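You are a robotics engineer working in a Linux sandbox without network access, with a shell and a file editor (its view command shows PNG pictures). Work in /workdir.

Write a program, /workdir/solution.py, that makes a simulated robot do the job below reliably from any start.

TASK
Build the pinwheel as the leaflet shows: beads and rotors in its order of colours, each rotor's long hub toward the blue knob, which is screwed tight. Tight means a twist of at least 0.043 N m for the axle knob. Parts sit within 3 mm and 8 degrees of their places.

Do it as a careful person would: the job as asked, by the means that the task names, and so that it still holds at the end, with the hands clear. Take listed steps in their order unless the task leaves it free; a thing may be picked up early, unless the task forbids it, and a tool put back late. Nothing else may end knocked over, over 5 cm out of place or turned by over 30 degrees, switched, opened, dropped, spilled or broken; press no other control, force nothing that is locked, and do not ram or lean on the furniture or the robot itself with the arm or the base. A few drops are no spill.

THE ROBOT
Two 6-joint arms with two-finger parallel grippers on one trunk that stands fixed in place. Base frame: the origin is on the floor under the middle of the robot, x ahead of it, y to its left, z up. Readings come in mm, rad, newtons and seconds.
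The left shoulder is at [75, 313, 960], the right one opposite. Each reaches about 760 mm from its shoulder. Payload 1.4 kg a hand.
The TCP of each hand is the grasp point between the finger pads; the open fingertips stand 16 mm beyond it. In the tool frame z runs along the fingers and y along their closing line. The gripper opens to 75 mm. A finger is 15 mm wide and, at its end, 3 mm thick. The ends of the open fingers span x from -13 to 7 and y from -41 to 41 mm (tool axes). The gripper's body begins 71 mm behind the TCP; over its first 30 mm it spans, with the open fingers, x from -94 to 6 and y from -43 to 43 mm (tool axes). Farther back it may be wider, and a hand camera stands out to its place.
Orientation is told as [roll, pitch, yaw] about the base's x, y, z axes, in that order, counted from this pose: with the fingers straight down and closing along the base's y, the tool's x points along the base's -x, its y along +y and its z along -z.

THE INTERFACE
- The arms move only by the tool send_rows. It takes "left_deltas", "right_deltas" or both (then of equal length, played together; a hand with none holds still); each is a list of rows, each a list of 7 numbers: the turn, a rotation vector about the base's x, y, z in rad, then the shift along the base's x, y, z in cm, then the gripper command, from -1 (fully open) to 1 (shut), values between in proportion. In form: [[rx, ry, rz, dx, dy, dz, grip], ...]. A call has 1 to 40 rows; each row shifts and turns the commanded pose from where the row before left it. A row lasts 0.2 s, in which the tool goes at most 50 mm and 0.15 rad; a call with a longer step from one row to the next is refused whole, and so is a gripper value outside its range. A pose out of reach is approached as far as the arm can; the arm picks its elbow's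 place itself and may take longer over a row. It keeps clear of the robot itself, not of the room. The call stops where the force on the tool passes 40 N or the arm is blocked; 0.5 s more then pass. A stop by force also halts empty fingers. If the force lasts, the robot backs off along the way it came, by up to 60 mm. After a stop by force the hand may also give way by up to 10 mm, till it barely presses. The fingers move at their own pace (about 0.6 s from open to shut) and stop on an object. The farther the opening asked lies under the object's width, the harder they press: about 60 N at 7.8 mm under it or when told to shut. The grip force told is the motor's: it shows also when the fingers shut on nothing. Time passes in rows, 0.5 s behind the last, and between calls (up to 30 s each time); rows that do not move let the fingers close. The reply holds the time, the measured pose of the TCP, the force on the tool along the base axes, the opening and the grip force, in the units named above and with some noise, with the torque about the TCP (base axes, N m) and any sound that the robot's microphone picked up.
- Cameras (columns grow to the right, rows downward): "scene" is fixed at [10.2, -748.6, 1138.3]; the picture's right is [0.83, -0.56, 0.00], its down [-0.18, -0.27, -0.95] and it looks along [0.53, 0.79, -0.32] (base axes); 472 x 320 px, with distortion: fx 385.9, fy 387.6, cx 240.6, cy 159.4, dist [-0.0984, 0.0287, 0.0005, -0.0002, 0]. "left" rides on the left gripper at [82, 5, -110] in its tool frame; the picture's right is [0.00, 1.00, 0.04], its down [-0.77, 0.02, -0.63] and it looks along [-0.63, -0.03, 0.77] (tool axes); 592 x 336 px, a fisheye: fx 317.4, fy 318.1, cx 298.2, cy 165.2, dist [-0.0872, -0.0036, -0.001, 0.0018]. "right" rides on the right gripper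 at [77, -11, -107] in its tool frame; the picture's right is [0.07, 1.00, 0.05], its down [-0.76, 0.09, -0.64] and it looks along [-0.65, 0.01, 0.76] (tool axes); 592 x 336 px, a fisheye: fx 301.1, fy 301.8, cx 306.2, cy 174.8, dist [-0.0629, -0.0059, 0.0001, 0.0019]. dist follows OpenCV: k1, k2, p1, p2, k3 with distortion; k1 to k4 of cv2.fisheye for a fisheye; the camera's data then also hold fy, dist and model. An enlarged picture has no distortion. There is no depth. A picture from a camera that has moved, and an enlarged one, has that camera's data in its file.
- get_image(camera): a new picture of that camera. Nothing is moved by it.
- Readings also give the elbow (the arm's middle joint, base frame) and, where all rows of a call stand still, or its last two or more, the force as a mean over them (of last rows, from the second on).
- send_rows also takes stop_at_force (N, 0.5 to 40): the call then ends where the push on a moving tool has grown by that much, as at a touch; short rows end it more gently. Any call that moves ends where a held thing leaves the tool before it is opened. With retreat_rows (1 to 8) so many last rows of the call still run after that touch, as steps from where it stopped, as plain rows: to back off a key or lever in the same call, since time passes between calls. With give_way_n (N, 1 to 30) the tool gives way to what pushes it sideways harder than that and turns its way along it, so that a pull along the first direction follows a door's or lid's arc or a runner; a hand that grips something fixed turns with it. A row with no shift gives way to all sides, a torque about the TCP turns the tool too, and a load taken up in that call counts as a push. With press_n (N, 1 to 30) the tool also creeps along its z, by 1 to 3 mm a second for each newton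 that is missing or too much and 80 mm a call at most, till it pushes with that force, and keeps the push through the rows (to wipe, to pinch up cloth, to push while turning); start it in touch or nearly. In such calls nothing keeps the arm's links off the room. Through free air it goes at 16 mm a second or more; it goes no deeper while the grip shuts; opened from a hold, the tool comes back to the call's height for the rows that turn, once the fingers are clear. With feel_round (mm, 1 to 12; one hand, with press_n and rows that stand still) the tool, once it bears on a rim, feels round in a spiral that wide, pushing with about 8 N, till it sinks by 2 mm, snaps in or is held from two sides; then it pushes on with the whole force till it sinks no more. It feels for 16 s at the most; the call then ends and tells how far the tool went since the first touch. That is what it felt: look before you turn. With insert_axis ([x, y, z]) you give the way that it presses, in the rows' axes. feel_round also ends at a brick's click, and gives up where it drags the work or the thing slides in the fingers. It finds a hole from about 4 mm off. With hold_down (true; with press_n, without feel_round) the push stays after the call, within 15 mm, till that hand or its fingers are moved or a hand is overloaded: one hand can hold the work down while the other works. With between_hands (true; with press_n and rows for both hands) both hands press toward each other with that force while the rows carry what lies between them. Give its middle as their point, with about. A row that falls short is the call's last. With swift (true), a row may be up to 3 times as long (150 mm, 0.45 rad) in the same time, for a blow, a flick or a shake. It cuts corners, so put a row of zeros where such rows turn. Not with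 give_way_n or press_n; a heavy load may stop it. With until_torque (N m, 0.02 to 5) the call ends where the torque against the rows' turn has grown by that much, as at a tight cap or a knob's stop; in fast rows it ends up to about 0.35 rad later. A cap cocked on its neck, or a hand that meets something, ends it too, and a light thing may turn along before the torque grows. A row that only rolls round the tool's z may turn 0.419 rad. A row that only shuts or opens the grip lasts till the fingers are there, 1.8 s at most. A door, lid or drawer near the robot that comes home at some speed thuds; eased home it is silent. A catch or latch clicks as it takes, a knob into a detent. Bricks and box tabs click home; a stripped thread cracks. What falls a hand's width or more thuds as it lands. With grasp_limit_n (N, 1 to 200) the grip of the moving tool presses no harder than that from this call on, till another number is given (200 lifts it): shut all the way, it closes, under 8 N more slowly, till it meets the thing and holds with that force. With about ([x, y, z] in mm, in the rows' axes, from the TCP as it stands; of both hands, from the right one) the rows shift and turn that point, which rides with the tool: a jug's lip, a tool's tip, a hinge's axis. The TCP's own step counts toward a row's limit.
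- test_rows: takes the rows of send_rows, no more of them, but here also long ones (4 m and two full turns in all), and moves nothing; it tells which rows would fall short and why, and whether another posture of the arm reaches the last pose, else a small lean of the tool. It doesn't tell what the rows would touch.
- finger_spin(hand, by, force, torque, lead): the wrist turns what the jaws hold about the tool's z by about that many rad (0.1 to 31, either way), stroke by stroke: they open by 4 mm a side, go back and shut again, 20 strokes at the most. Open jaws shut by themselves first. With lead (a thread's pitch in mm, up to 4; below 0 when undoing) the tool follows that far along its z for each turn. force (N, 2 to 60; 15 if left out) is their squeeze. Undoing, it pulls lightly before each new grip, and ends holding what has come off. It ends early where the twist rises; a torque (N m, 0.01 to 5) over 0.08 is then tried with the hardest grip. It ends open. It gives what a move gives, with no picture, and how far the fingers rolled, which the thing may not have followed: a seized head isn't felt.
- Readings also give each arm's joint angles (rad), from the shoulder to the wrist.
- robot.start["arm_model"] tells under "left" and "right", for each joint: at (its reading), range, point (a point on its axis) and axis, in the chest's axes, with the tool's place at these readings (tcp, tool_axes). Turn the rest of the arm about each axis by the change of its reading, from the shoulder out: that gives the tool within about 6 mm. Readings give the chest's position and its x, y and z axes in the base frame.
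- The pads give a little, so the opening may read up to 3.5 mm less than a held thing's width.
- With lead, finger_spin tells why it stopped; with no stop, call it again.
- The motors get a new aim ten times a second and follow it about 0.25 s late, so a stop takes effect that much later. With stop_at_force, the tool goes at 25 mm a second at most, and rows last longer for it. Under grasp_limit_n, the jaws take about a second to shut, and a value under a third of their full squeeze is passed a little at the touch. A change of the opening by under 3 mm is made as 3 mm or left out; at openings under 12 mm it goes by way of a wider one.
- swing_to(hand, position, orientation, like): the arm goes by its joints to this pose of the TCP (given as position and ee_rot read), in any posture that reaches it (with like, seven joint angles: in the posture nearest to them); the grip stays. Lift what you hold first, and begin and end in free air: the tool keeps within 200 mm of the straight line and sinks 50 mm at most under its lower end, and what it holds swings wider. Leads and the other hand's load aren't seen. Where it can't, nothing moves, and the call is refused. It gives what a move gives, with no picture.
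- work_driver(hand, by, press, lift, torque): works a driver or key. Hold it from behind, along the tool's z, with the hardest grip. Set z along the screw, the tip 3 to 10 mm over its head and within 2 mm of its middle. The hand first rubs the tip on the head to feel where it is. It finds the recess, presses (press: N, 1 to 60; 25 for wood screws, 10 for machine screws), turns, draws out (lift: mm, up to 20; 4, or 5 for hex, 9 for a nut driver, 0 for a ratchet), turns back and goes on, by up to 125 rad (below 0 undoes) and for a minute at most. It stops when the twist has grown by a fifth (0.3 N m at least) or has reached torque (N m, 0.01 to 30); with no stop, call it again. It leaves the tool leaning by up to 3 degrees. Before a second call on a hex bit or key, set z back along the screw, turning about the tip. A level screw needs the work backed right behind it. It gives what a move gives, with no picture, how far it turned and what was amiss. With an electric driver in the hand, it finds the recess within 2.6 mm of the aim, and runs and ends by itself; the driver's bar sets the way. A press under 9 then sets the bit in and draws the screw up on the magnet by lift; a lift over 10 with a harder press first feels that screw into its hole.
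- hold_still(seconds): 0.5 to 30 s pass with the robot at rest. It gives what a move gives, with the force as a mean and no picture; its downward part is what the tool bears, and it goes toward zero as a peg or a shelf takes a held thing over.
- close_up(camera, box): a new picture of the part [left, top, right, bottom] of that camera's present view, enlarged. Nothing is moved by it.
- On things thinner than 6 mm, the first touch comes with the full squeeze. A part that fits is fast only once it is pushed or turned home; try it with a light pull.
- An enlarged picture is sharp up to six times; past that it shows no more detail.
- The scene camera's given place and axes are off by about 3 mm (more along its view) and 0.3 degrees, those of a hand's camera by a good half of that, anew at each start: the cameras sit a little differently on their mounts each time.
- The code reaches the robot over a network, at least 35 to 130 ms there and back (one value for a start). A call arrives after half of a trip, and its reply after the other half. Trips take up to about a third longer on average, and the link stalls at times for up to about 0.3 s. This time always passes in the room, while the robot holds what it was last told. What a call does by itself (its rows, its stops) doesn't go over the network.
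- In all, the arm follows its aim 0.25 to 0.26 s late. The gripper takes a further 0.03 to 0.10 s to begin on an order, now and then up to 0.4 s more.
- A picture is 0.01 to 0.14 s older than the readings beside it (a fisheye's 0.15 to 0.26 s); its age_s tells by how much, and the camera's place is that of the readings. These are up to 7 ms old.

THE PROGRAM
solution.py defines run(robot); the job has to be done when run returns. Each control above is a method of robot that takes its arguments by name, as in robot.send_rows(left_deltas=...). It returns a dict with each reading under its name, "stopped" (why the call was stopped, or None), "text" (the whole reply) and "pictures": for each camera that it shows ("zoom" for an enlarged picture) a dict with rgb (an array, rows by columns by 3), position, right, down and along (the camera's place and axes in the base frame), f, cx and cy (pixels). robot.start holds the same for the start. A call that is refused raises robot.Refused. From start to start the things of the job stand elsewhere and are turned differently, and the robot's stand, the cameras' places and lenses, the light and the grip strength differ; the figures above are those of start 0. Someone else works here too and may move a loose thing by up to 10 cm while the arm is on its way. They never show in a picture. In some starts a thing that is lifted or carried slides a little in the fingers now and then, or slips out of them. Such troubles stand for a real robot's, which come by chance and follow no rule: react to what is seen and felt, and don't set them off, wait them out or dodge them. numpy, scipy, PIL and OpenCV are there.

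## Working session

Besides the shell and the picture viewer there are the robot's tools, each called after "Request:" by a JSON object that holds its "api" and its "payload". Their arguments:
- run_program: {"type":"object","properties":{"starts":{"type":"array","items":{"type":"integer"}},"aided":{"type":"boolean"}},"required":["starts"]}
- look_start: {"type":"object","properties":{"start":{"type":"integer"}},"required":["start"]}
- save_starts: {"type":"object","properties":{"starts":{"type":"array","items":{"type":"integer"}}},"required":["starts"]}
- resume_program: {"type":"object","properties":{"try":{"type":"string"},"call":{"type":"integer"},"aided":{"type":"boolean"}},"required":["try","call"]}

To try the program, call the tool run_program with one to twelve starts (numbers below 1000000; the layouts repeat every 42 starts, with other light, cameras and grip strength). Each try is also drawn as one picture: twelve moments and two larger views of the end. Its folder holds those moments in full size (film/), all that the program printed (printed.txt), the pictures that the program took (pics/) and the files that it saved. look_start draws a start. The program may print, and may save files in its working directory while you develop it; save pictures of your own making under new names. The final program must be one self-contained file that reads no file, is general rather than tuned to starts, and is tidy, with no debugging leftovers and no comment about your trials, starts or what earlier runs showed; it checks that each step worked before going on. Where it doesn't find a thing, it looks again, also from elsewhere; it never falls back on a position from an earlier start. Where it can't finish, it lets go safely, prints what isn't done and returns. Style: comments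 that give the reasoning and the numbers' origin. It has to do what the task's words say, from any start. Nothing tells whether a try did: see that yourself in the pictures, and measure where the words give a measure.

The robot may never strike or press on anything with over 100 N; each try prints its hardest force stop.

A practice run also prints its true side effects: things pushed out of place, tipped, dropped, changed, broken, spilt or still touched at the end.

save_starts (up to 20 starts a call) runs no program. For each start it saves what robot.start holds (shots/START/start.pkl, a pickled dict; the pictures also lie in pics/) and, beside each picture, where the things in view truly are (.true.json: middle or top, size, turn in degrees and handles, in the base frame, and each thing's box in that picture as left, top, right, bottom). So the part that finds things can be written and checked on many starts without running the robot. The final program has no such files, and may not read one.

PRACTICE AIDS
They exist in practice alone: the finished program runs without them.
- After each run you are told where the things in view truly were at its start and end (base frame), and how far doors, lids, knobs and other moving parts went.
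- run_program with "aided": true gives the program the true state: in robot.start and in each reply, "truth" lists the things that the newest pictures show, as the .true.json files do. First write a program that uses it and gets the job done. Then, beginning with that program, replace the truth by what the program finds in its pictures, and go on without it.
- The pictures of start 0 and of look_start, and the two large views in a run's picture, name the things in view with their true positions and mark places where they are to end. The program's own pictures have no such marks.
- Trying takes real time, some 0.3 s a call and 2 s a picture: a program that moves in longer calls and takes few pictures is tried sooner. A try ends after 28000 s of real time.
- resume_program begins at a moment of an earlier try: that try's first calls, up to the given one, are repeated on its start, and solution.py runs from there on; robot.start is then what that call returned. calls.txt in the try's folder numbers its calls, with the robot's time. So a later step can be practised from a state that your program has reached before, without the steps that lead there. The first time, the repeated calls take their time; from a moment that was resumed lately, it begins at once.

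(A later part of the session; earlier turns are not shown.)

View /workdir/runs/072_start32/film.png

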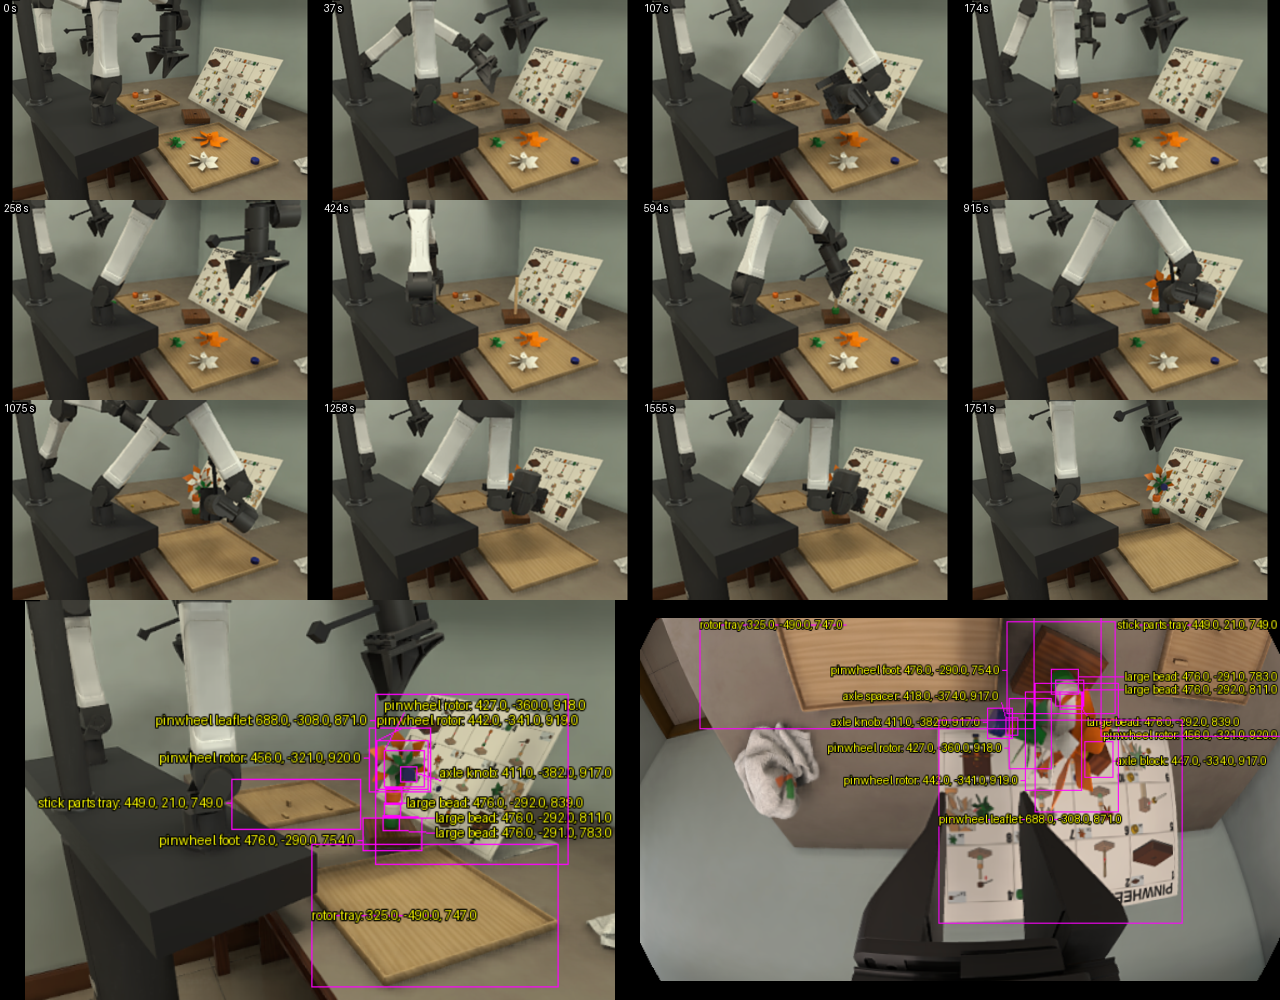

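View /workdir/runs/072_start38/film.png

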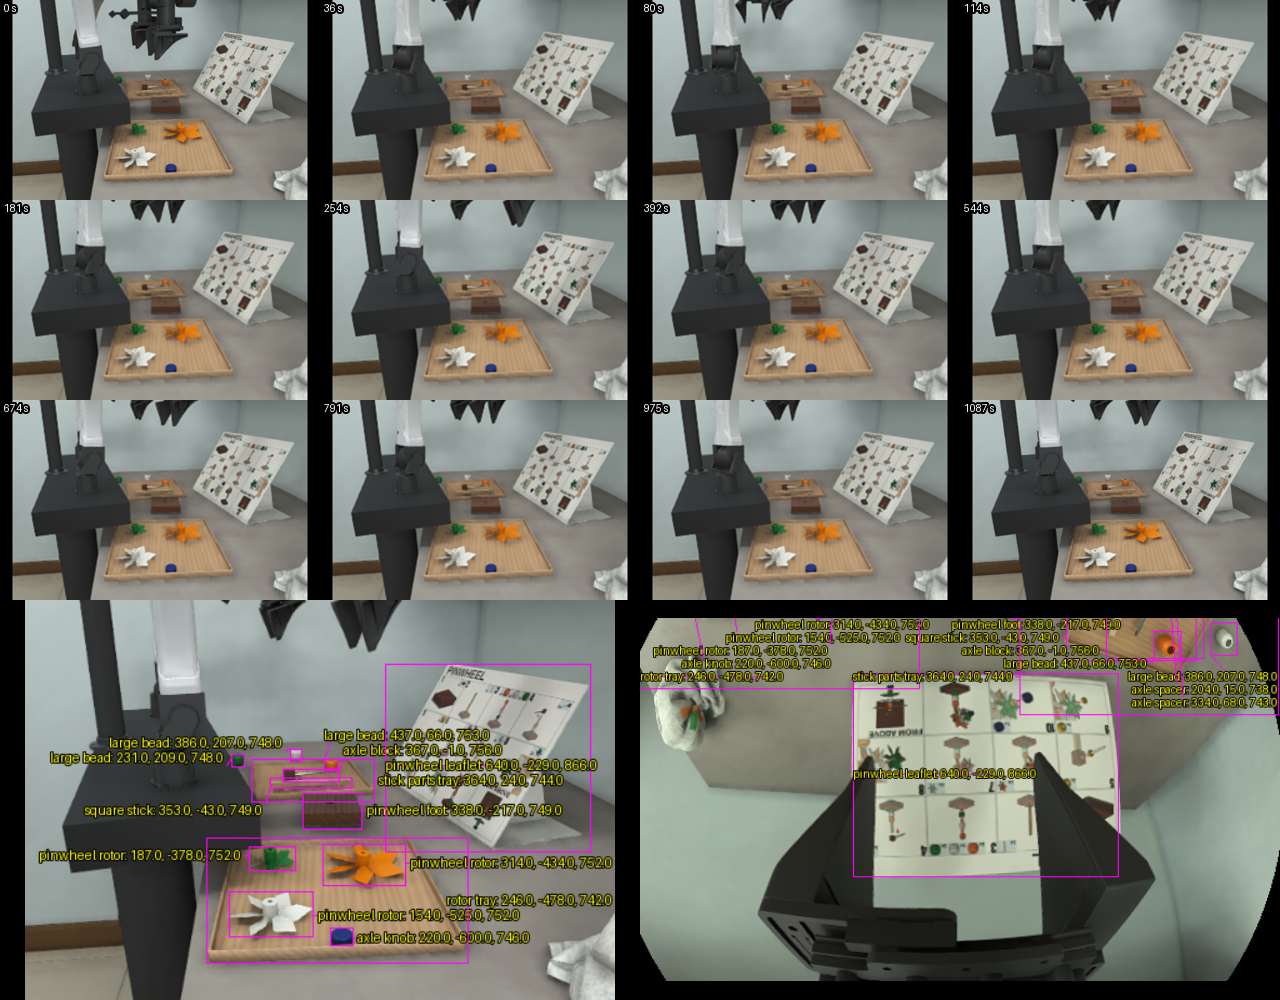

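```bash
cd /workdir && cat src/j_survey.py
```

```text
# ---------------------------------------------------------------- finding things

def overview(room, arm, low, high):
    """Pictures that between them show that part of the table, from near and from above where the arm can."""
    points = RANDOM.uniform([*low, room.table + 10], [*high, room.table + 10], (250, 3))
    q = RANDOM.uniform([-1.3, -0.4, 0.9, 0.7, -0.6, -1.9], [1.3, 1.0, 2.0, 1.45, 0.6, 1.9], (2500, 6))
    q = q[np.abs((arm.tool(q) @ arm.mount).p[:, 2] - room.table - 340) < 70]
    q = q[room.gauge(arm)(q) > 35]
    camera = arm.tool(q) @ arm.mount
    seen = camera.inv()(points)
    shown = arm.sees(seen, 20) & (unit(seen)[..., 2] > 0.65)
    # A spot is shown the better the more pixels it gets; 1 is straight down from 400 mm.
    quality = shown * np.minimum(400 ** 2 * (camera.p[:, 2:] - room.table) / norm(seen) ** 3, 1)
    need, stops, views = np.ones(len(points)), [], []
    while len(stops) < 7 and (need ** 2).mean() > 0.015:
        best = (quality @ need ** 2).argmax()
        need *= 1 - 0.75 * quality[best]
        stops.append(q[best])
        quality[best] = 0
    while stops:
        if room.go_to_first(arm, [stops.pop(int(norm(stops - arm.q).argmin()))]) is not None:
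            views.append(room.picture(arm, without=room.things))
    return views


def side_of(room, arm):
    """Two corners of the arm's side of the table, from the foot to the end of its reach."""
    x, y, _ = room.all(Foot)[0].pose.p
    out = y + arm.outward * 620
    return np.array([(170, min(y, out)), (x + 310, max(y, out))])


def try_places(room, thing, flat, count):
    """The free places at which the map shows the thing best; it is given the size seen there."""
    found = []
    for span in thing.spans:
        thing.span = span
        found += [(score, span, pose) for score, pose in flat.matches(thing.marks(), thing.turns, room.table + thing.raised)]
    others = Solids([s for t in room.things if t is not thing and not isinstance(t, Tray) for s in t.solids()])
    found = [f for f in sorted(found, key=lambda f: -f[0]) if f[0] > 0.3 and others.distance(f[2].p + [4 * Z, 10 * Z]).min() > 0
             and (thing.raised or room.floor(f[2].p) == room.table)]
    for _, thing.span, pose in found[:count]:
        yield Pose(pose.R, [*pose.p[:2], room.floor(pose.p) if thing.raised else room.table])


def find_large(room, thing, flat):
    """For things that the overview shows well enough."""
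    for thing.pose in try_places(room, thing, flat, 4):
        fit = thing.fit(flat.views[-7:], thing.lying_spread, 1.0)
        if fit.share > 0.6:
            thing.pose, thing.span = fit.pose, thing.span and thing.span * (1 + fit.x[6])
            return True
    return False


def fit_lying(thing, place, views):
    """Gives the thing the best of the ways that it may lie in at this place, and tells the place that
    this implies; None if it isn't seen in any. Upright is far the likeliest, so a good fit settles it."""
    fits = []
    for thing.tilt in thing.tilts:
        for lie in thing.lies():
            thing.pose = place @ lie
            fit = thing.fit(views, np.multiply(thing.lying_spread, 2), 0.7)
            if thing.is_seen(fit, views):
                fits.append((fit, lie, thing.tilt))
        if any(fit.share > 0.85 and not tilt for fit, _, tilt in fits):
            break
    if not fits:
        thing.tilt = 0
        return None
    fit, lie, thing.tilt = max(fits, key=lambda entry: entry[0].score)
    thing.pose, found = fit.pose, fit.pose @ lie.inv()
    return Pose(rot(Z, heading(found.x)), [*found.p[:2], place.p[2]])


def find_part(room, arm, thing, flat):
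    """A place counts if the part's outline fits close-ups from two sides."""
    for place in try_places(room, thing, flat, 4):
        thing.pose = place @ thing.lies()[0]
        views, back, focus = [], heading(arm.stand.p - place.p), thing.focus()
        for side in (-1, 1):
            if not room.look_from(arm, focus, direction(back + side, 62 * DEG), 0.25, 190, room.all(Tray) + [thing]):
                break
            views.append(room.picture(arm, focus, [thing], 25))
            place = fit_lying(thing, place, views)
            if place is None:
                break
        else:
            thing.spans = [thing.span]
            return True
    return False


def survey(room):
    """Each arm looks over its own side, first for what belongs there, and then for whatever is
    still missing. Large things come first, since bits of them may look like the small ones."""
    colours = "green", "white", "orange"
    left = [Leaflet(Pose()), StickTray(Pose()), Stick(Pose()), *(Bead(Pose(), c) for c in colours), Block(Pose()),
            Spacer(Pose()), Spacer(Pose())]
    right = [left[0], Tray(Pose()), *(Rotor(Pose(), c) for c in colours), Knob(Pose())]
    views = []
    for arm, wanted in zip(room.arms * 3, [left, right] + [left + right[2:], right + left[2:]] * 2):
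        wanted = [thing for thing in wanted if thing not in room.things]
        if not wanted:
            continue
        room.make_way(arm)
        low, high = side_of(room, arm)
        fine = Map(overview(room, arm, low, high), low, high, 2)
        views += fine.views
        coarse = Map(views, low - (0, 250), high + (0, 250), 4)
        for thing in wanted:
            if find_part(room, arm, thing, fine) if thing.raised else find_large(room, thing, coarse):
                room.things.append(thing)
            if room.all(Leaflet):
                room.unknown = [room.layer(35)]
    missing = [str(thing) for thing in left + right[1:] if thing not in room.things]
    if missing:
        raise Trouble("not found: " + ", ".join(missing))


def find_again(room, thing):
    """Looks round the place where it was, and then over the whole table."""
    near = min(room.arms, key=lambda arm: norm(arm.stand.p - thing.pose.p))
    was, middle, unknown = thing.pose, thing.points().mean(0)[:2], room.unknown
    room.unknown = unknown + thing.solids()     # it may still be there after all
    for arm, bounds in [(near, (middle - 190, middle + 190))] + [(arm, side_of(room, arm)) for arm in (near, room.other(near))]:
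        room.make_way(arm)
        if find_part(room, arm, thing, Map(overview(room, arm, *bounds), *bounds, 2)):
            room.unknown = unknown
            return
    thing.pose = was
    raise Trouble(f"the {thing} is nowhere to be seen")


def read_leaflet(room):
    """The colours of the beads from the bottom up, and of the rotors from the block outward."""
    leaflet = room.all(Leaflet)[0]
    spots = leaflet.on_sheet(Leaflet.beads + Leaflet.rotors, leaflet.pose)
    for arm in room.arms * 2:
        room.make_way(arm)
        if not room.look_from(arm, spots, (leaflet.pose @ leaflet.sheet).z, 0.25, 350, [leaflet], 30):
            continue
        pose = leaflet.fit([room.picture(arm, without=[leaflet])], leaflet.lying_spread).pose
        view, orders = room.picture(arm, spots, margin=25), []
        for places, radius in ((Leaflet.beads, 2.5), (Leaflet.rotors, 4)):
            patches = [leaflet.on_sheet(place + ring(radius, 0)[:, :2], pose) for place in places]
            # Of the three colours, green is the least red and orange the most, by over 0.25 each.
            red = colour_axes(view.sample(view.project(patches)))[..., 1].mean(1)
            if np.diff(np.sort(red)).min() > 0.12:
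                orders.append([("green", "white", "orange")[rank] for rank in red.argsort().argsort()])
        if len(orders) == 2:
            return orders
    raise Trouble("the leaflet can't be read")
```

```bash
cd /workdir && cat src/f_room.py; cat tools/mont.py; head -60 runs/072_start38/calls.txt | cut -c1-160
```

```text
# ---------------------------------------------------------------- keeping clear

class Room:
    """The two arms and all that is known to stand round them."""

    def __init__(self, robot):
        self.left, self.right = self.arms = Arm(robot, "left"), Arm(robot, "right")
        self.unknown = []   # space in which things may be that we don't know of
        self.table = 0.0    # its height
        self.things = []
        self.built = []     # those of the things that make up the pinwheel so far

    def other(self, arm):
        return self.left if arm is self.right else self.right

    def holder(self):
        return next((arm for arm in self.arms if arm.held), None)

    def move_built(self, part, pose):
        """Gives a part of the pinwheel its new pose; the parts that came after it go along."""
        move, part.pose = pose @ part.pose.inv(), pose
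        for thing in self.built[self.built.index(part) + 1:]:
            thing.pose = move @ thing.pose

    def frame(self):
        """The robot's own beam, mast and shoulders, as the cameras show them."""
        middle = (self.left.stand.p + self.right.stand.p) / 2
        beam, mast = corners((-160, -450, -900), (102, 450, -62)), corners((-190, -60, -70), (-72, 60, 800))
        return [hull(middle + beam), hull(middle + mast)] + [hull(arm.base(drum(55, -65, 80))) for arm in self.arms]

    def all(self, kind):
        return [thing for thing in self.things if isinstance(thing, kind)]

    def floor(self, points):
        """The height of the table or tray under the points."""
        return self.table + Tray.floor * np.any([tray.holds(points) for tray in self.all(Tray)], 0)

    def layer(self, height):
        """The table and all that is up to so high over it, as a solid."""
        return hull(corners((150, -2000, -50), (2000, 2000, self.table + height)))

    def elbow_room(self, arm):
        """How far from the robot's middle its side is surely free of walls: nearly as far as its own beam
        reaches, and as far as the table, which goes on for 580 mm beside the foot and a little beside all else."""
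        table = (arm.outward * t.pose.p[1] + (580 if isinstance(t, Foot) else 90) for t in self.things)
        return max(420, max(table, default=600))

    def fixtures(self):
        walls = [hull(corners((-900, self.elbow_room(arm), 0), (2000, 2000, 2000)) * [1, arm.outward, 1]) for arm in self.arms]
        # The table is put a little low, so that fingertips right over it still count as clear.
        return self.frame() + walls + [self.layer(-7)]

    def bodies(self, without):
        return [solid for thing in self.things if thing not in without for solid in thing.solids()]

    def solids(self, without=()):
        return self.fixtures() + self.bodies(without)

    def gauges(self, arm, without=(), width=None):
        """A function that tells how clear of each kind of obstacle the arm is at given joints. With a
        width, it is for close work with the fingers that far apart; without, it is for travel as things
        are now, and also minds the load, the other arm and, as the fourth kind, the unknown."""
        travel, other = width is None, self.other(arm)
        kinds = self.fixtures(), self.bodies((arm.held, *without)), self.unknown if travel else []
        kinds = [Solids(kind) for kind in kinds if kind]
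        theirs, their_radii = other.balls(other.q, other.width)
        load = outline_points(arm.held, arm.grasp) if travel and arm.held else None

        def clearances(q):
            balls, radii = arm.balls(q, arm.width if travel else width, load)
            gaps = [kind.distance(balls) for kind in kinds]
            if travel:
                apart = in_chunks(lambda some: (cdist(some, theirs) - their_radii).min(1), 2000, balls.reshape(-1, 3))
                gaps.insert(0, apart.reshape(balls.shape[:-1]))
            return (np.array(gaps) - radii).min(-1)
        return clearances

    def gauge(self, arm, without=(), width=None):
        """The same for the nearest obstacle of any kind."""
        clearances = self.gauges(arm, without, width)
        return lambda q: clearances(q).min(0)

    def route(self, arm, goal, margin):
        """Joints to pass on the way to the goal: straight, or by postures drawn at random. Near an end
        that lies close to some kind of obstacle, the margin to that kind alone is let down."""
        clearances, start = self.gauges(arm), arm.q
        ends = np.array([start, goal])
        at_ends, end_places = clearances(ends), arm.tool(ends).p
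        if arm.leeway(goal) < 0 or at_ends[:3, 1].min() < -8:
            raise NoWay(f"the {arm.side} arm can't take that pose")
        least = np.minimum(0.7 * at_ends, at_ends - 2)[:, None]

        def clear(a, b):
            a, b = np.broadcast_arrays(a, b)
            left = np.arange(len(a))
            for shares in ([0.5], [0.1, 0.25, 0.75, 0.9], np.linspace(0.01, 0.99, int(norm(b - a).max() / 0.04) + 2)):
                if len(left):
                    q = (a[left, None] + np.reshape(shares, (-1, 1)) * (b - a)[left, None]).reshape(-1, 6)
                    need = (least + 0.1 * norm(arm.tool(q).p[:, None] - end_places)).min(2)
                    left = left[(clearances(q) > np.minimum(need, 0.8 * margin)).all(0).reshape(len(left), -1).all(1)]
                    left = left if len(shares) == 1 else left[:30]
            return left

        def length(path):
            return norm(np.diff(path, axis=0)).sum()

        if len(clear([start], [goal])):
            return [goal]
        out, back = trees = [[start]], [[goal]]     # clear paths from either end
        for via in arm.trail[::-1]:                 # the way that it came in by may be the only way out
            out += [out[-1] + [via] for _ in clear(out[-1][-1:], [via])]
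        withdrawn = arm.joints(arm.pose.shifted(np.kron([[25], [50]], [Z, -arm.pose.z])))   # from what is between the fingers
        out += [[start, withdrawn[i]] for i in clear([start], withdrawn) if arm.leeway(withdrawn[i]) > 0]
        for wide in (0.25, 0.4, 0.7, 0.3, 0.7, 0.5, 0.7):
            vias = start + np.clip(RANDOM.uniform(-0.3, 1.3, (400, 1)), 0, 1) * (goal - start)
            vias += wide * RANDOM.normal([0, -0.6, -0.4, 0, 0, 0], [0.6, 0.7, 0.7, 1, 0.7, 0.7], vias.shape)
            vias = vias[(clearances(vias).min(0) > margin) & (arm.leeway(vias) > 0.05)]
            vias = vias[np.argsort(norm(vias - start) + norm(vias - goal))]
            for tree in trees if len(vias) else ():
                tips = np.array([path[-1] for path in tree])
                nearest = (cdist(vias, tips) + [length(path) / 2 for path in tree]).argmin(1)
                tree += [tree[nearest[i]] + [vias[i]] for i in clear(tips[nearest], vias)]
            pairs = sorted(itertools.product(out, back), key=lambda two: norm(two[0][-1] - two[1][-1]))[:900]
            pairs.sort(key=lambda two: length(two[0] + two[1][::-1]))
            for i in clear([a[-1] for a, _ in pairs], [b[-1] for _, b in pairs]):
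                return pairs[i][0][1:] + pairs[i][1][::-1]
        raise NoWay(f"no clear way for the {arm.side} arm")

    def go(self, arm, goal, margin=20):
        """Rows fall short where the robot finds the arm too near itself. A step into the open frees it."""
        for _ in range(4):
            if np.abs(goal - arm.q).max() < 0.03:
                return
            path = self.route(arm, goal, margin)
            arm.trail = arm.trail[-10:] + path
            stopped = arm.follow(path, 0.8 if arm.held else 1.0)
            if stopped != FELL_SHORT:
                break
            there, steps = np.abs(goal - arm.q).max() < 0.05, RANDOM.normal(arm.q, 0.015, (300, 6))
            arm.follow(steps[self.gauge(arm)(steps).argmax()], 0.4)
            if there:
                return
        if stopped:
            raise (NoWay if stopped == FELL_SHORT else Trouble)(f"the {arm.side} arm was stopped: {stopped}")

    def rest(self):
        """The arm that is nearer to its rest goes first, and so makes way for the other."""
        for arm in sorted(self.arms, key=lambda arm: abs(arm.q[0] - arm.rest[0])):
            self.go(arm, arm.rest)

    def make_way(self, arm):
        """This arm may have narrowed the gap that the other one came through."""
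        other = self.other(arm)
        if self.go_to_first(other, [other.rest]) is None:
            if not arm.held:
                self.go_to_first(arm, [arm.rest], 10)
            self.go(other, other.rest, 7)

    def go_to_first(self, arm, goals, margin=20):
        """To the first of a few goals that there is a way to; tells which, or None."""
        for i, goal in enumerate(goals[:4]):
            try:
                self.go(arm, goal, margin)
                return i
            except NoWay:
                continue

    def viewpoints(self, arm, points, ways, distances, without=()):
        """Joints at which the arm's camera sees all the points from those ways and distances,
        with the indices of the ways that they belong to."""
        n, middle = len(ways), (points.min(0) + points.max(0)) / 2
        # The fingers fill the lower half of the picture, so the points go into the upper one.
        spot = unit(np.c_[RANDOM.uniform(-0.45, 0.45, n), RANDOM.uniform(-0.4, 0.05, n), np.ones(n)])
        camera = Pose(rot(ways, RANDOM.uniform(-np.pi, np.pi, n)) @ turn_onto(spot, -ways), middle + ways * distances[:, None])
        q = arm.joints(camera @ arm.mount.inv())
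        i = np.flatnonzero((arm.leeway(q) > 0.06) & (q[:, 2] > 55 * DEG))
        i = i[arm.sees(camera[i].inv()(points), 12).all(1)]
        other = self.other(arm)
        i = i[~Solids(self.solids(without) + other.bulk()).hide(camera.p[i, None], points).any(1)]
        return q[i], i

    def look_from(self, arm, points, way, cone, distance, without=(), margin=20):
        """Takes the camera to where it sees the points from about this way and distance, if it can.
        It strays by up to three times the cone's angle, and goes farther off, where it has to."""
        n = 8000
        stray, farther = 3 * RANDOM.uniform(size=n) ** 1.5, RANDOM.uniform(size=n) ** 2
        ways = turned(rot(unit(np.cross(way, RANDOM.normal(size=(n, 3)))), cone * stray), unit(way))
        q, i = self.viewpoints(arm, points, ways, distance * (1 + 1.5 * farther), without)
        q = q[np.argsort(0.6 * norm(q - arm.q) + stray[i] ** 2 + 3 * farther[i])[:600]]
        return len(q) > 0 and self.go_to_first(arm, q[self.gauge(arm)(q) > margin], margin) is not None

    def picture(self, arm, around=None, without=(), margin=6):
        view, other = arm.picture(around, margin), self.other(arm)
        view.screens += other.bulk() + self.bodies(without)
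        return view


def outline_points(thing, pose):
    """A thing's corners, and points between them on its long sides."""
    points = thing.points(Pose())
    middle = points.mean(0)
    shares = np.linspace(1, 0, int(norm(points - middle).max() / 15) + 1, endpoint=False)
    return pose(np.vstack([middle + share * (points - middle) for share in shares]))
import sys
from PIL import Image, ImageDraw
def mont(files,out,cols=3,scale=1.0,label=True):
    ims=[Image.open(f).convert('RGB') if isinstance(f,str) else Image.fromarray(f) for f in files]
    ims=[i.resize((int(i.width*scale),int(i.height*scale)),Image.LANCZOS) for i in ims]
    w=max(i.width for i in ims);h=max(i.height for i in ims)
    rows=(len(ims)+cols-1)//cols
    M=Image.new('RGB',(w*min(cols,len(ims)),h*rows))
    for k,i in enumerate(ims):
        if label and isinstance(files[k],str):
            ImageDraw.Draw(i).text((2,2),files[k].split('/')[-1],fill=(255,0,255))
        M.paste(i,((k%cols)*w,(k//cols)*h))
    M.save(out)
if __name__=='__main__':
    mont(sys.argv[4:],sys.argv[1],int(sys.argv[2]),float(sys.argv[3]))
1 2.2 s send_rows
2 5.5 s send_rows
3 8.1 s send_rows
4 8.6 s get_image
5 9.2 s close_up
6 12.2 s send_rows
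7 14.7 s send_rows
8 15.2 s get_image
9 15.8 s close_up
10 16.6 s close_up
11 17.4 s close_up
12 19.6 s send_rows
13 20.1 s get_image
14 20.7 s close_up
15 21.6 s close_up
16 22.4 s close_up
17 25.0 s send_rows
18 25.5 s get_image
19 26.1 s close_up
20 26.9 s close_up
21 27.7 s close_up
22 30.5 s send_rows
23 31.0 s get_image
24 31.6 s close_up
25 32.5 s close_up
26 33.3 s close_up
27 36.0 s send_rows
28 36.6 s get_image
29 37.1 s close_up
30 38.0 s close_up
31 40.3 s send_rows
32 40.9 s get_image
33 41.4 s close_up
34 42.3 s close_up
35 43.1 s close_up
36 47.3 s send_rows
37 47.8 s get_image
38 48.4 s close_up
39 49.2 s close_up
40 50.1 s close_up
41 53.5 s send_rows
42 54.0 s get_image
43 54.6 s close_up
44 55.4 s close_up
45 56.2 s close_up
46 58.4 s send_rows
47 58.9 s get_image
48 59.5 s close_up
49 60.3 s close_up
50 61.2 s close_up
51 63.7 s send_rows
52 64.3 s get_image
53 64.9 s close_up
54 65.7 s close_up
55 66.5 s close_up
56 69.5 s send_rows
57 70.0 s get_image
58 70.6 s close_up
59 71.4 s close_up
60 72.2 s close_up
```

```bash
cd /workdir && cat src/g_calibrate.py
```

```text
# ---------------------------------------------------------------- calibration
# The hands are read some degrees and up to 30 mm off, and the fits leave half a millimetre.
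# So both cameras first look at the foot from many postures. That gives each arm's errors, the
# foot's place and the kit's scale, all in one frame in which the table is level.

class Calibration:
    # What is expected beforehand. Per arm: shift and turn of its base, the same of its camera's
    # mount, zero errors of five joints. Then the foot's place, its turn and the kit's scale.
    ARM = [10, 8, 3, 0.015, 0.015, 0.02, 1.5, 1.5, 2, 0.004, 0.004, 0.004, 0.03, 0.03, 0.05, 0.05, 0.05]
    PRIOR = np.array(ARM + ARM + [50, 50, 30, 0.2, 0.03])

    def __init__(self, room, foot):
        self.room, self.foot, self.first = room, foot, foot.pose
        self.x, self.doubt = np.zeros(len(self.PRIOR)), np.eye(len(self.PRIOR))
        self.sights = []    # each a view and the foot's pose in its camera's frame, at scale 1

    def adopt(self, x):
        x = x * self.PRIOR
        self.room.left.set_errors(x[:17])
        self.room.right.set_errors(x[17:34])
        self.foot.pose = self.first.stepped(np.r_[x[34:37], 0, 0, x[37]])
        Thing.scale = 1 + x[38]
        self.room.table = self.foot.pose.p[2] - Foot.height * Thing.scale

    def sights_by(self, arm):
        return [sight for sight in self.sights if sight[0].arm is arm]

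    def expected(self, views):
        arm = views[0].arm
        camera = arm.tool(arm.true(np.array([v.read for v in views]), np.array([v.slack for v in views]))) @ arm.mount
        seen = camera.inv() @ self.foot.pose
        return Pose(seen.R, seen.p / Thing.scale)

    def misfit(self, x):
        self.adopt(x)
        misses = []
        for arm in self.room.arms:
            mine = self.sights_by(arm)
            if mine:
                seen = Pose([s[1].R for s in mine], [s[1].p for s in mine])
                misses.append(self.expected([s[0] for s in mine]).step_to(seen) / [0.5, 0.5, 0.6, 0.003, 0.003, 0.002])
        return np.vstack(misses)

    def add(self, view, pose):
        seen = view.pose.inv() @ squared_with(pose, self.foot.pose)
        self.sights.append((view, Pose(seen.R, seen.p / Thing.scale)))
        result = least_squares(lambda x: np.r_[self.misfit(x).ravel(), x], self.x, loss="soft_l1", f_scale=2, max_nfev=12)
        self.x, self.doubt = result.x, np.linalg.inv(result.jac.T @ result.jac)
        self.adopt(self.x)

    def sight(self, arm):
        """Looks for the foot as widely as the doubt that is left calls for."""
        guesses = []
        for x in [*RANDOM.multivariate_normal(self.x, self.doubt, 20), self.x]:
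            self.adopt(x)
            guesses.append((arm.pose @ arm.mount).inv() @ self.foot.pose)
        spread = np.std([Pose().step_to(guesses[-1].inv() @ g) for g in guesses], 0) + [1, 1, 1, 0.005, 0.005, 0.005]
        view = self.room.picture(arm, self.foot.points(), [self.foot], 8 + 2.5 * spread[:3].max())
        guess = self.foot.pose
        if spread[:3].max() > 6:
            guess = Pose(guess.R, [*foot_places(view, self.room.table), guess.p][0])
        fit = fit_foot(view, [guess], np.minimum(spread, [6, 6, 12, 0.06, 0.06, 0.06]))
        if fit:
            self.add(view, fit.pose)

    def tour(self, arm, count, stride, margin):
        """Sights from postures as unlike those so far as the room allows."""
        n = 5000
        ways = direction(RANDOM.uniform(-np.pi, np.pi, n), np.arcsin(RANDOM.uniform(0.45, 1, n)))
        q, _ = self.room.viewpoints(arm, self.foot.points(), ways, RANDOM.uniform(200, 400, n), [self.foot])
        q = q[norm(q - arm.q) < max(stride, np.percentile(norm(q - arm.q), 3))]
        q = q[self.room.gauge(arm)(q) > margin]
        visited = [arm.true(view.read, view.slack) for view, _ in self.sights_by(arm)]
        stops = []
        for _ in range(min(count, len(q))):
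            stops.append(q[norm(q[:, None] - np.array(visited + stops)).min(1).argmax()])
        while stops:
            if self.room.go_to_first(arm, [stops.pop(int(norm(stops - arm.q).argmin()))], margin) is not None:
                self.sight(arm)


def squared_with(pose, other):
    """The pose of a square thing, turned by whole quarters to agree best with the other."""
    return max((pose @ Pose(rot(Z, k * np.pi / 2)) for k in range(4)), key=lambda p: p.x @ other.x)


def foot_places(view, table):
    """Where the foot may be, on that part of the table where both arms can work."""
    foot = Foot(Pose())
    found = Map([view], (200, -400), (800, 400), 4).matches(foot.marks(), foot.turns, table)
    return [(pose @ foot.resting()).p for score, pose in found if score > 0.3]


def fit_foot(view, guesses, spread):
    fit = max((Foot(guess).fit([view], spread) for guess in guesses), key=lambda f: f.score)
    fit = Foot(fit.pose).fit([view], [2, 2, 4, 0.02, 0.02, 0.02])
    # A true fit lays over 80 % of the outline on edges, a false one under 60 %.
    return fit if fit.share > 0.72 and fit.count > 40 else None


def feet_in_sight(room, arm, table):
    """Close-ups from where the camera is, each with what may be the foot's pose."""
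    for place in foot_places(room.picture(arm, without=room.things), table)[:3]:
        view = room.picture(arm, place + drum(95, -30, 0), room.things)
        fit = fit_foot(view, [Pose(rot(Z, turn * DEG), place) for turn in range(0, 90, 15)], [8, 8, 20, 0.07, 0.07, 0.1])
        if fit and angle_between(fit.pose.z, Z) < 10 * DEG:
            yield view, fit.pose


def foot_sights(room, arm):
    """Nothing is known of the table yet, so the arm stays high."""
    for yaw, pitch in ((35, 1.5), (25, 1.3), (50, 1.5), (10, 1.5), (45, 1.2), (65, 1.3), (-10, 1.3)):
        room.make_way(arm)
        room.go(arm, np.array([-arm.outward * yaw * DEG, 0.1, 1.4, pitch, 0, 0]))
        # Any likely height will do to lay out the picture; the fit finds the distance from the size.
        yield from feet_in_sight(room, arm, arm.stand.p[2] - 180)


def find_foot(room):
    """A sight by each camera. Uncalibrated, they agree within 45 mm if both are of the foot."""
    for left in foot_sights(room, room.left):
        for right in foot_sights(room, room.right):
            if norm(left[1].p - right[1].p) < 80:
                return left, right
    raise Trouble("the foot wasn't found")


def calibrate(room):
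    room.rest()
    first = find_foot(room)
    seen = first[0][1]
    foot = Foot(Pose(rot(Z, heading(seen.x)), seen.p))
    room.things, room.built = [foot], [foot]
    calibration = Calibration(room, foot)
    for view, pose in first:
        calibration.add(view, pose)
    # Until they are surveyed: low things anywhere on the table, and the leaflet behind the foot.
    behind = [(x, y, z) for y in (-600, 600) for x, z in ((10, 0), (120, 250), (900, 0), (900, 250))]
    room.unknown = [room.layer(50), hull(foot.pose.p + behind)]
    for arm in room.arms:   # a resting arm is less in the other's way when it is turned outward
        arm.rest[0] = arm.outward * np.clip((room.elbow_room(arm) - 420) / 330, 0, 0.3)
    room.rest()
    for arm in room.arms:
        calibration.tour(arm, 3, 1.3, 45)
        for wanted in 13, 11, 10:   # glare spoils some of the sights
            calibration.tour(arm, wanted - len(calibration.sights_by(arm)), 9.0, 30)
        room.go(arm, arm.rest)
        if len(calibration.sights_by(arm)) < 8:
            raise Trouble(f"the {arm.side} camera doesn't see the foot well enough to calibrate its arm")


def follow_foot(room):
    """If the foot has been moved, all that is built has gone with it."""
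    foot = room.built[0]
    for arm in room.arms:
        room.make_way(arm)
        if room.look_from(arm, foot.points(), direction(heading(arm.stand.p - foot.pose.p), 55 * DEG), 0.3, 330, room.built, 40):
            for _, pose in feet_in_sight(room, arm, room.table):
                step = foot.pose.step_to(squared_with(pose, foot.pose)) * [1, 1, 0, 0, 0, 1]
                if norm(step * [1, 1, 1, 100, 100, 100]) > 4:   # less than that is the error of one look
                    room.move_built(foot, foot.pose.stepped(step))
                return
```

```bash
cd /workdir && python tools/mont.py /tmp/m38.png 5 0.5 $(ls runs/072_start38/pics/*_left.png runs/072_start38/pics/*_right.png | sort | head -40); sed -n '/^class Foot/,/^class Stick/p' src/d_things.py; cat tools/lib.py; grep -n "calibrat" src/k_build.py
```

```text
class Foot(Thing):
    """Its origin is the mouth of its hole."""
    sides, colour = 4, "brown"
    radius, height, wood, hole = 53.0, 30.85, 24.7, 6.55
    standing_spread = 2, 2, 0.3, 0.002, 0.002, 0.02
    turns = np.arange(0, 90, 10) * DEG

    def resting(self):
        return Pose(p=self.height * self.scale * Z)

    def marks(self):
        """Redder and darker, but not yellower, than what is round it."""
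        return [(*border(self.radius, self.radius, 20, 20, 6, 6), (-0.2, 1, -0.5))]

    def mouth(self, pose=None):
        return pose or self.pose

    def edges(self, pose, eye):
        w, h, a = np.array([self.radius, self.wood, self.hole]) * self.scale
        edges = []
        for k in range(4):
            side = pose @ Pose(rot(Z, k * np.pi / 2))
            e = side.inv()(eye)
            edges += [line(side([w, -w, 0]), side([w, w, 0]), 12, True, ANY if e[0] > w else (-0.3, 1, 0)),
                      line(side([w, w, -h]), side([w, w, 0]), 3, e[0] > w or e[1] > w),
                      line(side([w, -w, -h]), side([w, w, -h]), 4, e[0] > w + 30, (0, 1, 0)),
                      line(side([a, -a, 0]), side([a, a, 0]), 2, e[0] > 0, DARKER)]
        return edges

    def bodies(self):
        return [corners((-self.radius, -self.radius, -self.height), (self.radius, self.radius, 0))]


class Tray(Thing):
    """Its origin is on the table. It isn't part of the kit, and has its own size."""
    scale, raised, swell = 1.0, 0.0, 0.03
    height, floor, wall = 15.0, 5.0, 6.5
    span, spans = 140.0, range(116, 170, 8)     # half its width
    lying_spread, turns = (4, 4, 1, 0, 0, 0.025), np.arange(-45, 45, 3) * DEG

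    def marks(self):
        return [(*border(self.span, self.span, self.height, 10, 10, 10), (0, 0.5, 1))]

    def edges(self, pose, eye):
        """Fits settle 1.5 mm inside the rim's outer face."""
        return cuboid(pose, self.span - 1.5, self.height, 0.5, eye, (0, 0.5, 1), across=20, up=1)

    def holds(self, points):
        return np.abs(self.pose.inv()(points)[..., :2]).max(-1) < self.span

    def bodies(self):
        rim = corners((self.span - self.wall, -self.span, 0), (self.span, self.span, self.height))
        return [rim @ rot(Z, k * np.pi / 2) for k in range(4)]


class StickTray(Tray):
import sys,glob,pickle,time,os,json
sys.path.insert(0,'/workdir/tools')
for _f in sorted(glob.glob('/workdir/src/*.py')): exec(compile(open(_f).read(),_f,'exec'))
from mont import mont
from dbg import draw
np.set_printoptions(precision=2,suppress=True,linewidth=200)
class Fake:
    def __init__(s,n): s.start=pickle.load(open(f'/workdir/shots/{n}/start.pkl','rb'))
from PIL import Image
def load(run,start=None):
    d=f'/workdir/runs/{run}'; L=pickle.load(open(d+'/log.pkl','rb')); V=[]
    R=Fake(0); R.start=L['start'] if 'start' in L else Fake(int(run.split('start')[1])).start
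    room=Room(R); Thing.scale=L['scale']; room.table=L['table']
    for a in room.arms:
        x=L['arms'][a.side]; a.base=Pose(*x[:2]); a.mount=Pose(*x[2:4]); a.offset=x[4]
    F=sorted([f for f in glob.glob(d+'/pics/*.png') if '/000_' not in f],key=lambda f:int(os.path.basename(f).split('_')[0]))
    if len(F)!=len(L['views']): print('pictures',len(F),'views',len(L['views']))
    for e,f in zip(L['views'],F[-len(L['views']):]):
        f=[f]
        j=json.load(open(f[0][:-3]+'json')); j['rgb']=np.array(Image.open(f[0]).convert('RGB')); v=View(j)
        v.__dict__.update(e); v.pose=Pose(e['R'],e['p']); v.arm=getattr(room,e['side']); V.append(v)
    return room,V,L
TRUTH={}
exec(open('/workdir/dev/aid.py').read().split('def gather')[0])
def scene(run):
    """room (foot only), views, true things"""
    room,V,L=load(run); foot=Foot(Pose(*L['things'][0][1:])); room.things=[foot]
    seen={}
    for v in V:
        for t in v.truth or []: seen[(t['name'],tuple(np.round(np.array(t['centre'])/10)))]=t
    T=[]
    for t in seen.values():
        if not any(t['name']==o['name'] and norm(np.subtract(t['centre'],o['centre']))<8 for o in T): T.append(t)
    return room,V,truth_things(room,foot,T)
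RUNS=['039_start0', '039_start2', '039_start7', '040_start3', '040_start6', '040_start9', '040_start10', '040_start16', '040_start17', '040_start19']
def rgb_of(c):
    g=c[...,0]-(c[...,1]-c[...,2])/3; im=np.exp(np.stack([g+c[...,1],g,g-c[...,2]],-1))-12
    return np.ascontiguousarray(np.clip(im,0,255).astype(np.uint8)[::-1,::-1])
import io,zlib
def load_cp(run,name='s0'):
    class U(pickle.Unpickler):
        def persistent_load(s,n): return None if n in('robot','big') else globals()[n]
    state,Thing.scale,n,t=U(io.BytesIO(zlib.decompress(open(f'/workdir/runs/{run}/cp_{name}.bin','rb').read()))).load(); return state[0]
def view_of(run,room,call,side):
    """the picture taken by that call (play unknown)"""
    d=f'/workdir/runs/{run}'; calls=[l for l in open(d+'/calls.txt') if l.split()[0].rstrip(':').isdigit()]
    pics=[int(l.split()[0].rstrip(':')) for l in calls if 'close_up' in l or 'get_image' in l]
    F=sorted([f for f in glob.glob(d+'/pics/*.png') if '/000_' not in f],key=lambda f:int(os.path.basename(f).split('_')[0]))
    f=F[pics.index(call)]; j=json.load(open(f[:-3]+'json')); j['rgb']=np.array(Image.open(f).convert('RGB')); v=View(j)
    a=getattr(room,side)
    v.arm,v.slack,v.n=a,np.zeros(6),call; v.read=joints_for(a.stand.inv()@v.told@a.told_mount.inv()); a.place(v); return v
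exec('def overlay'+open('/workdir/dev/hooks.py').read().split('def overlay')[1].split('def show')[0])
112:        calibrate(room)
114:        print(f"{trouble}; calibrating afresh")
115:        calibrate(room)
```

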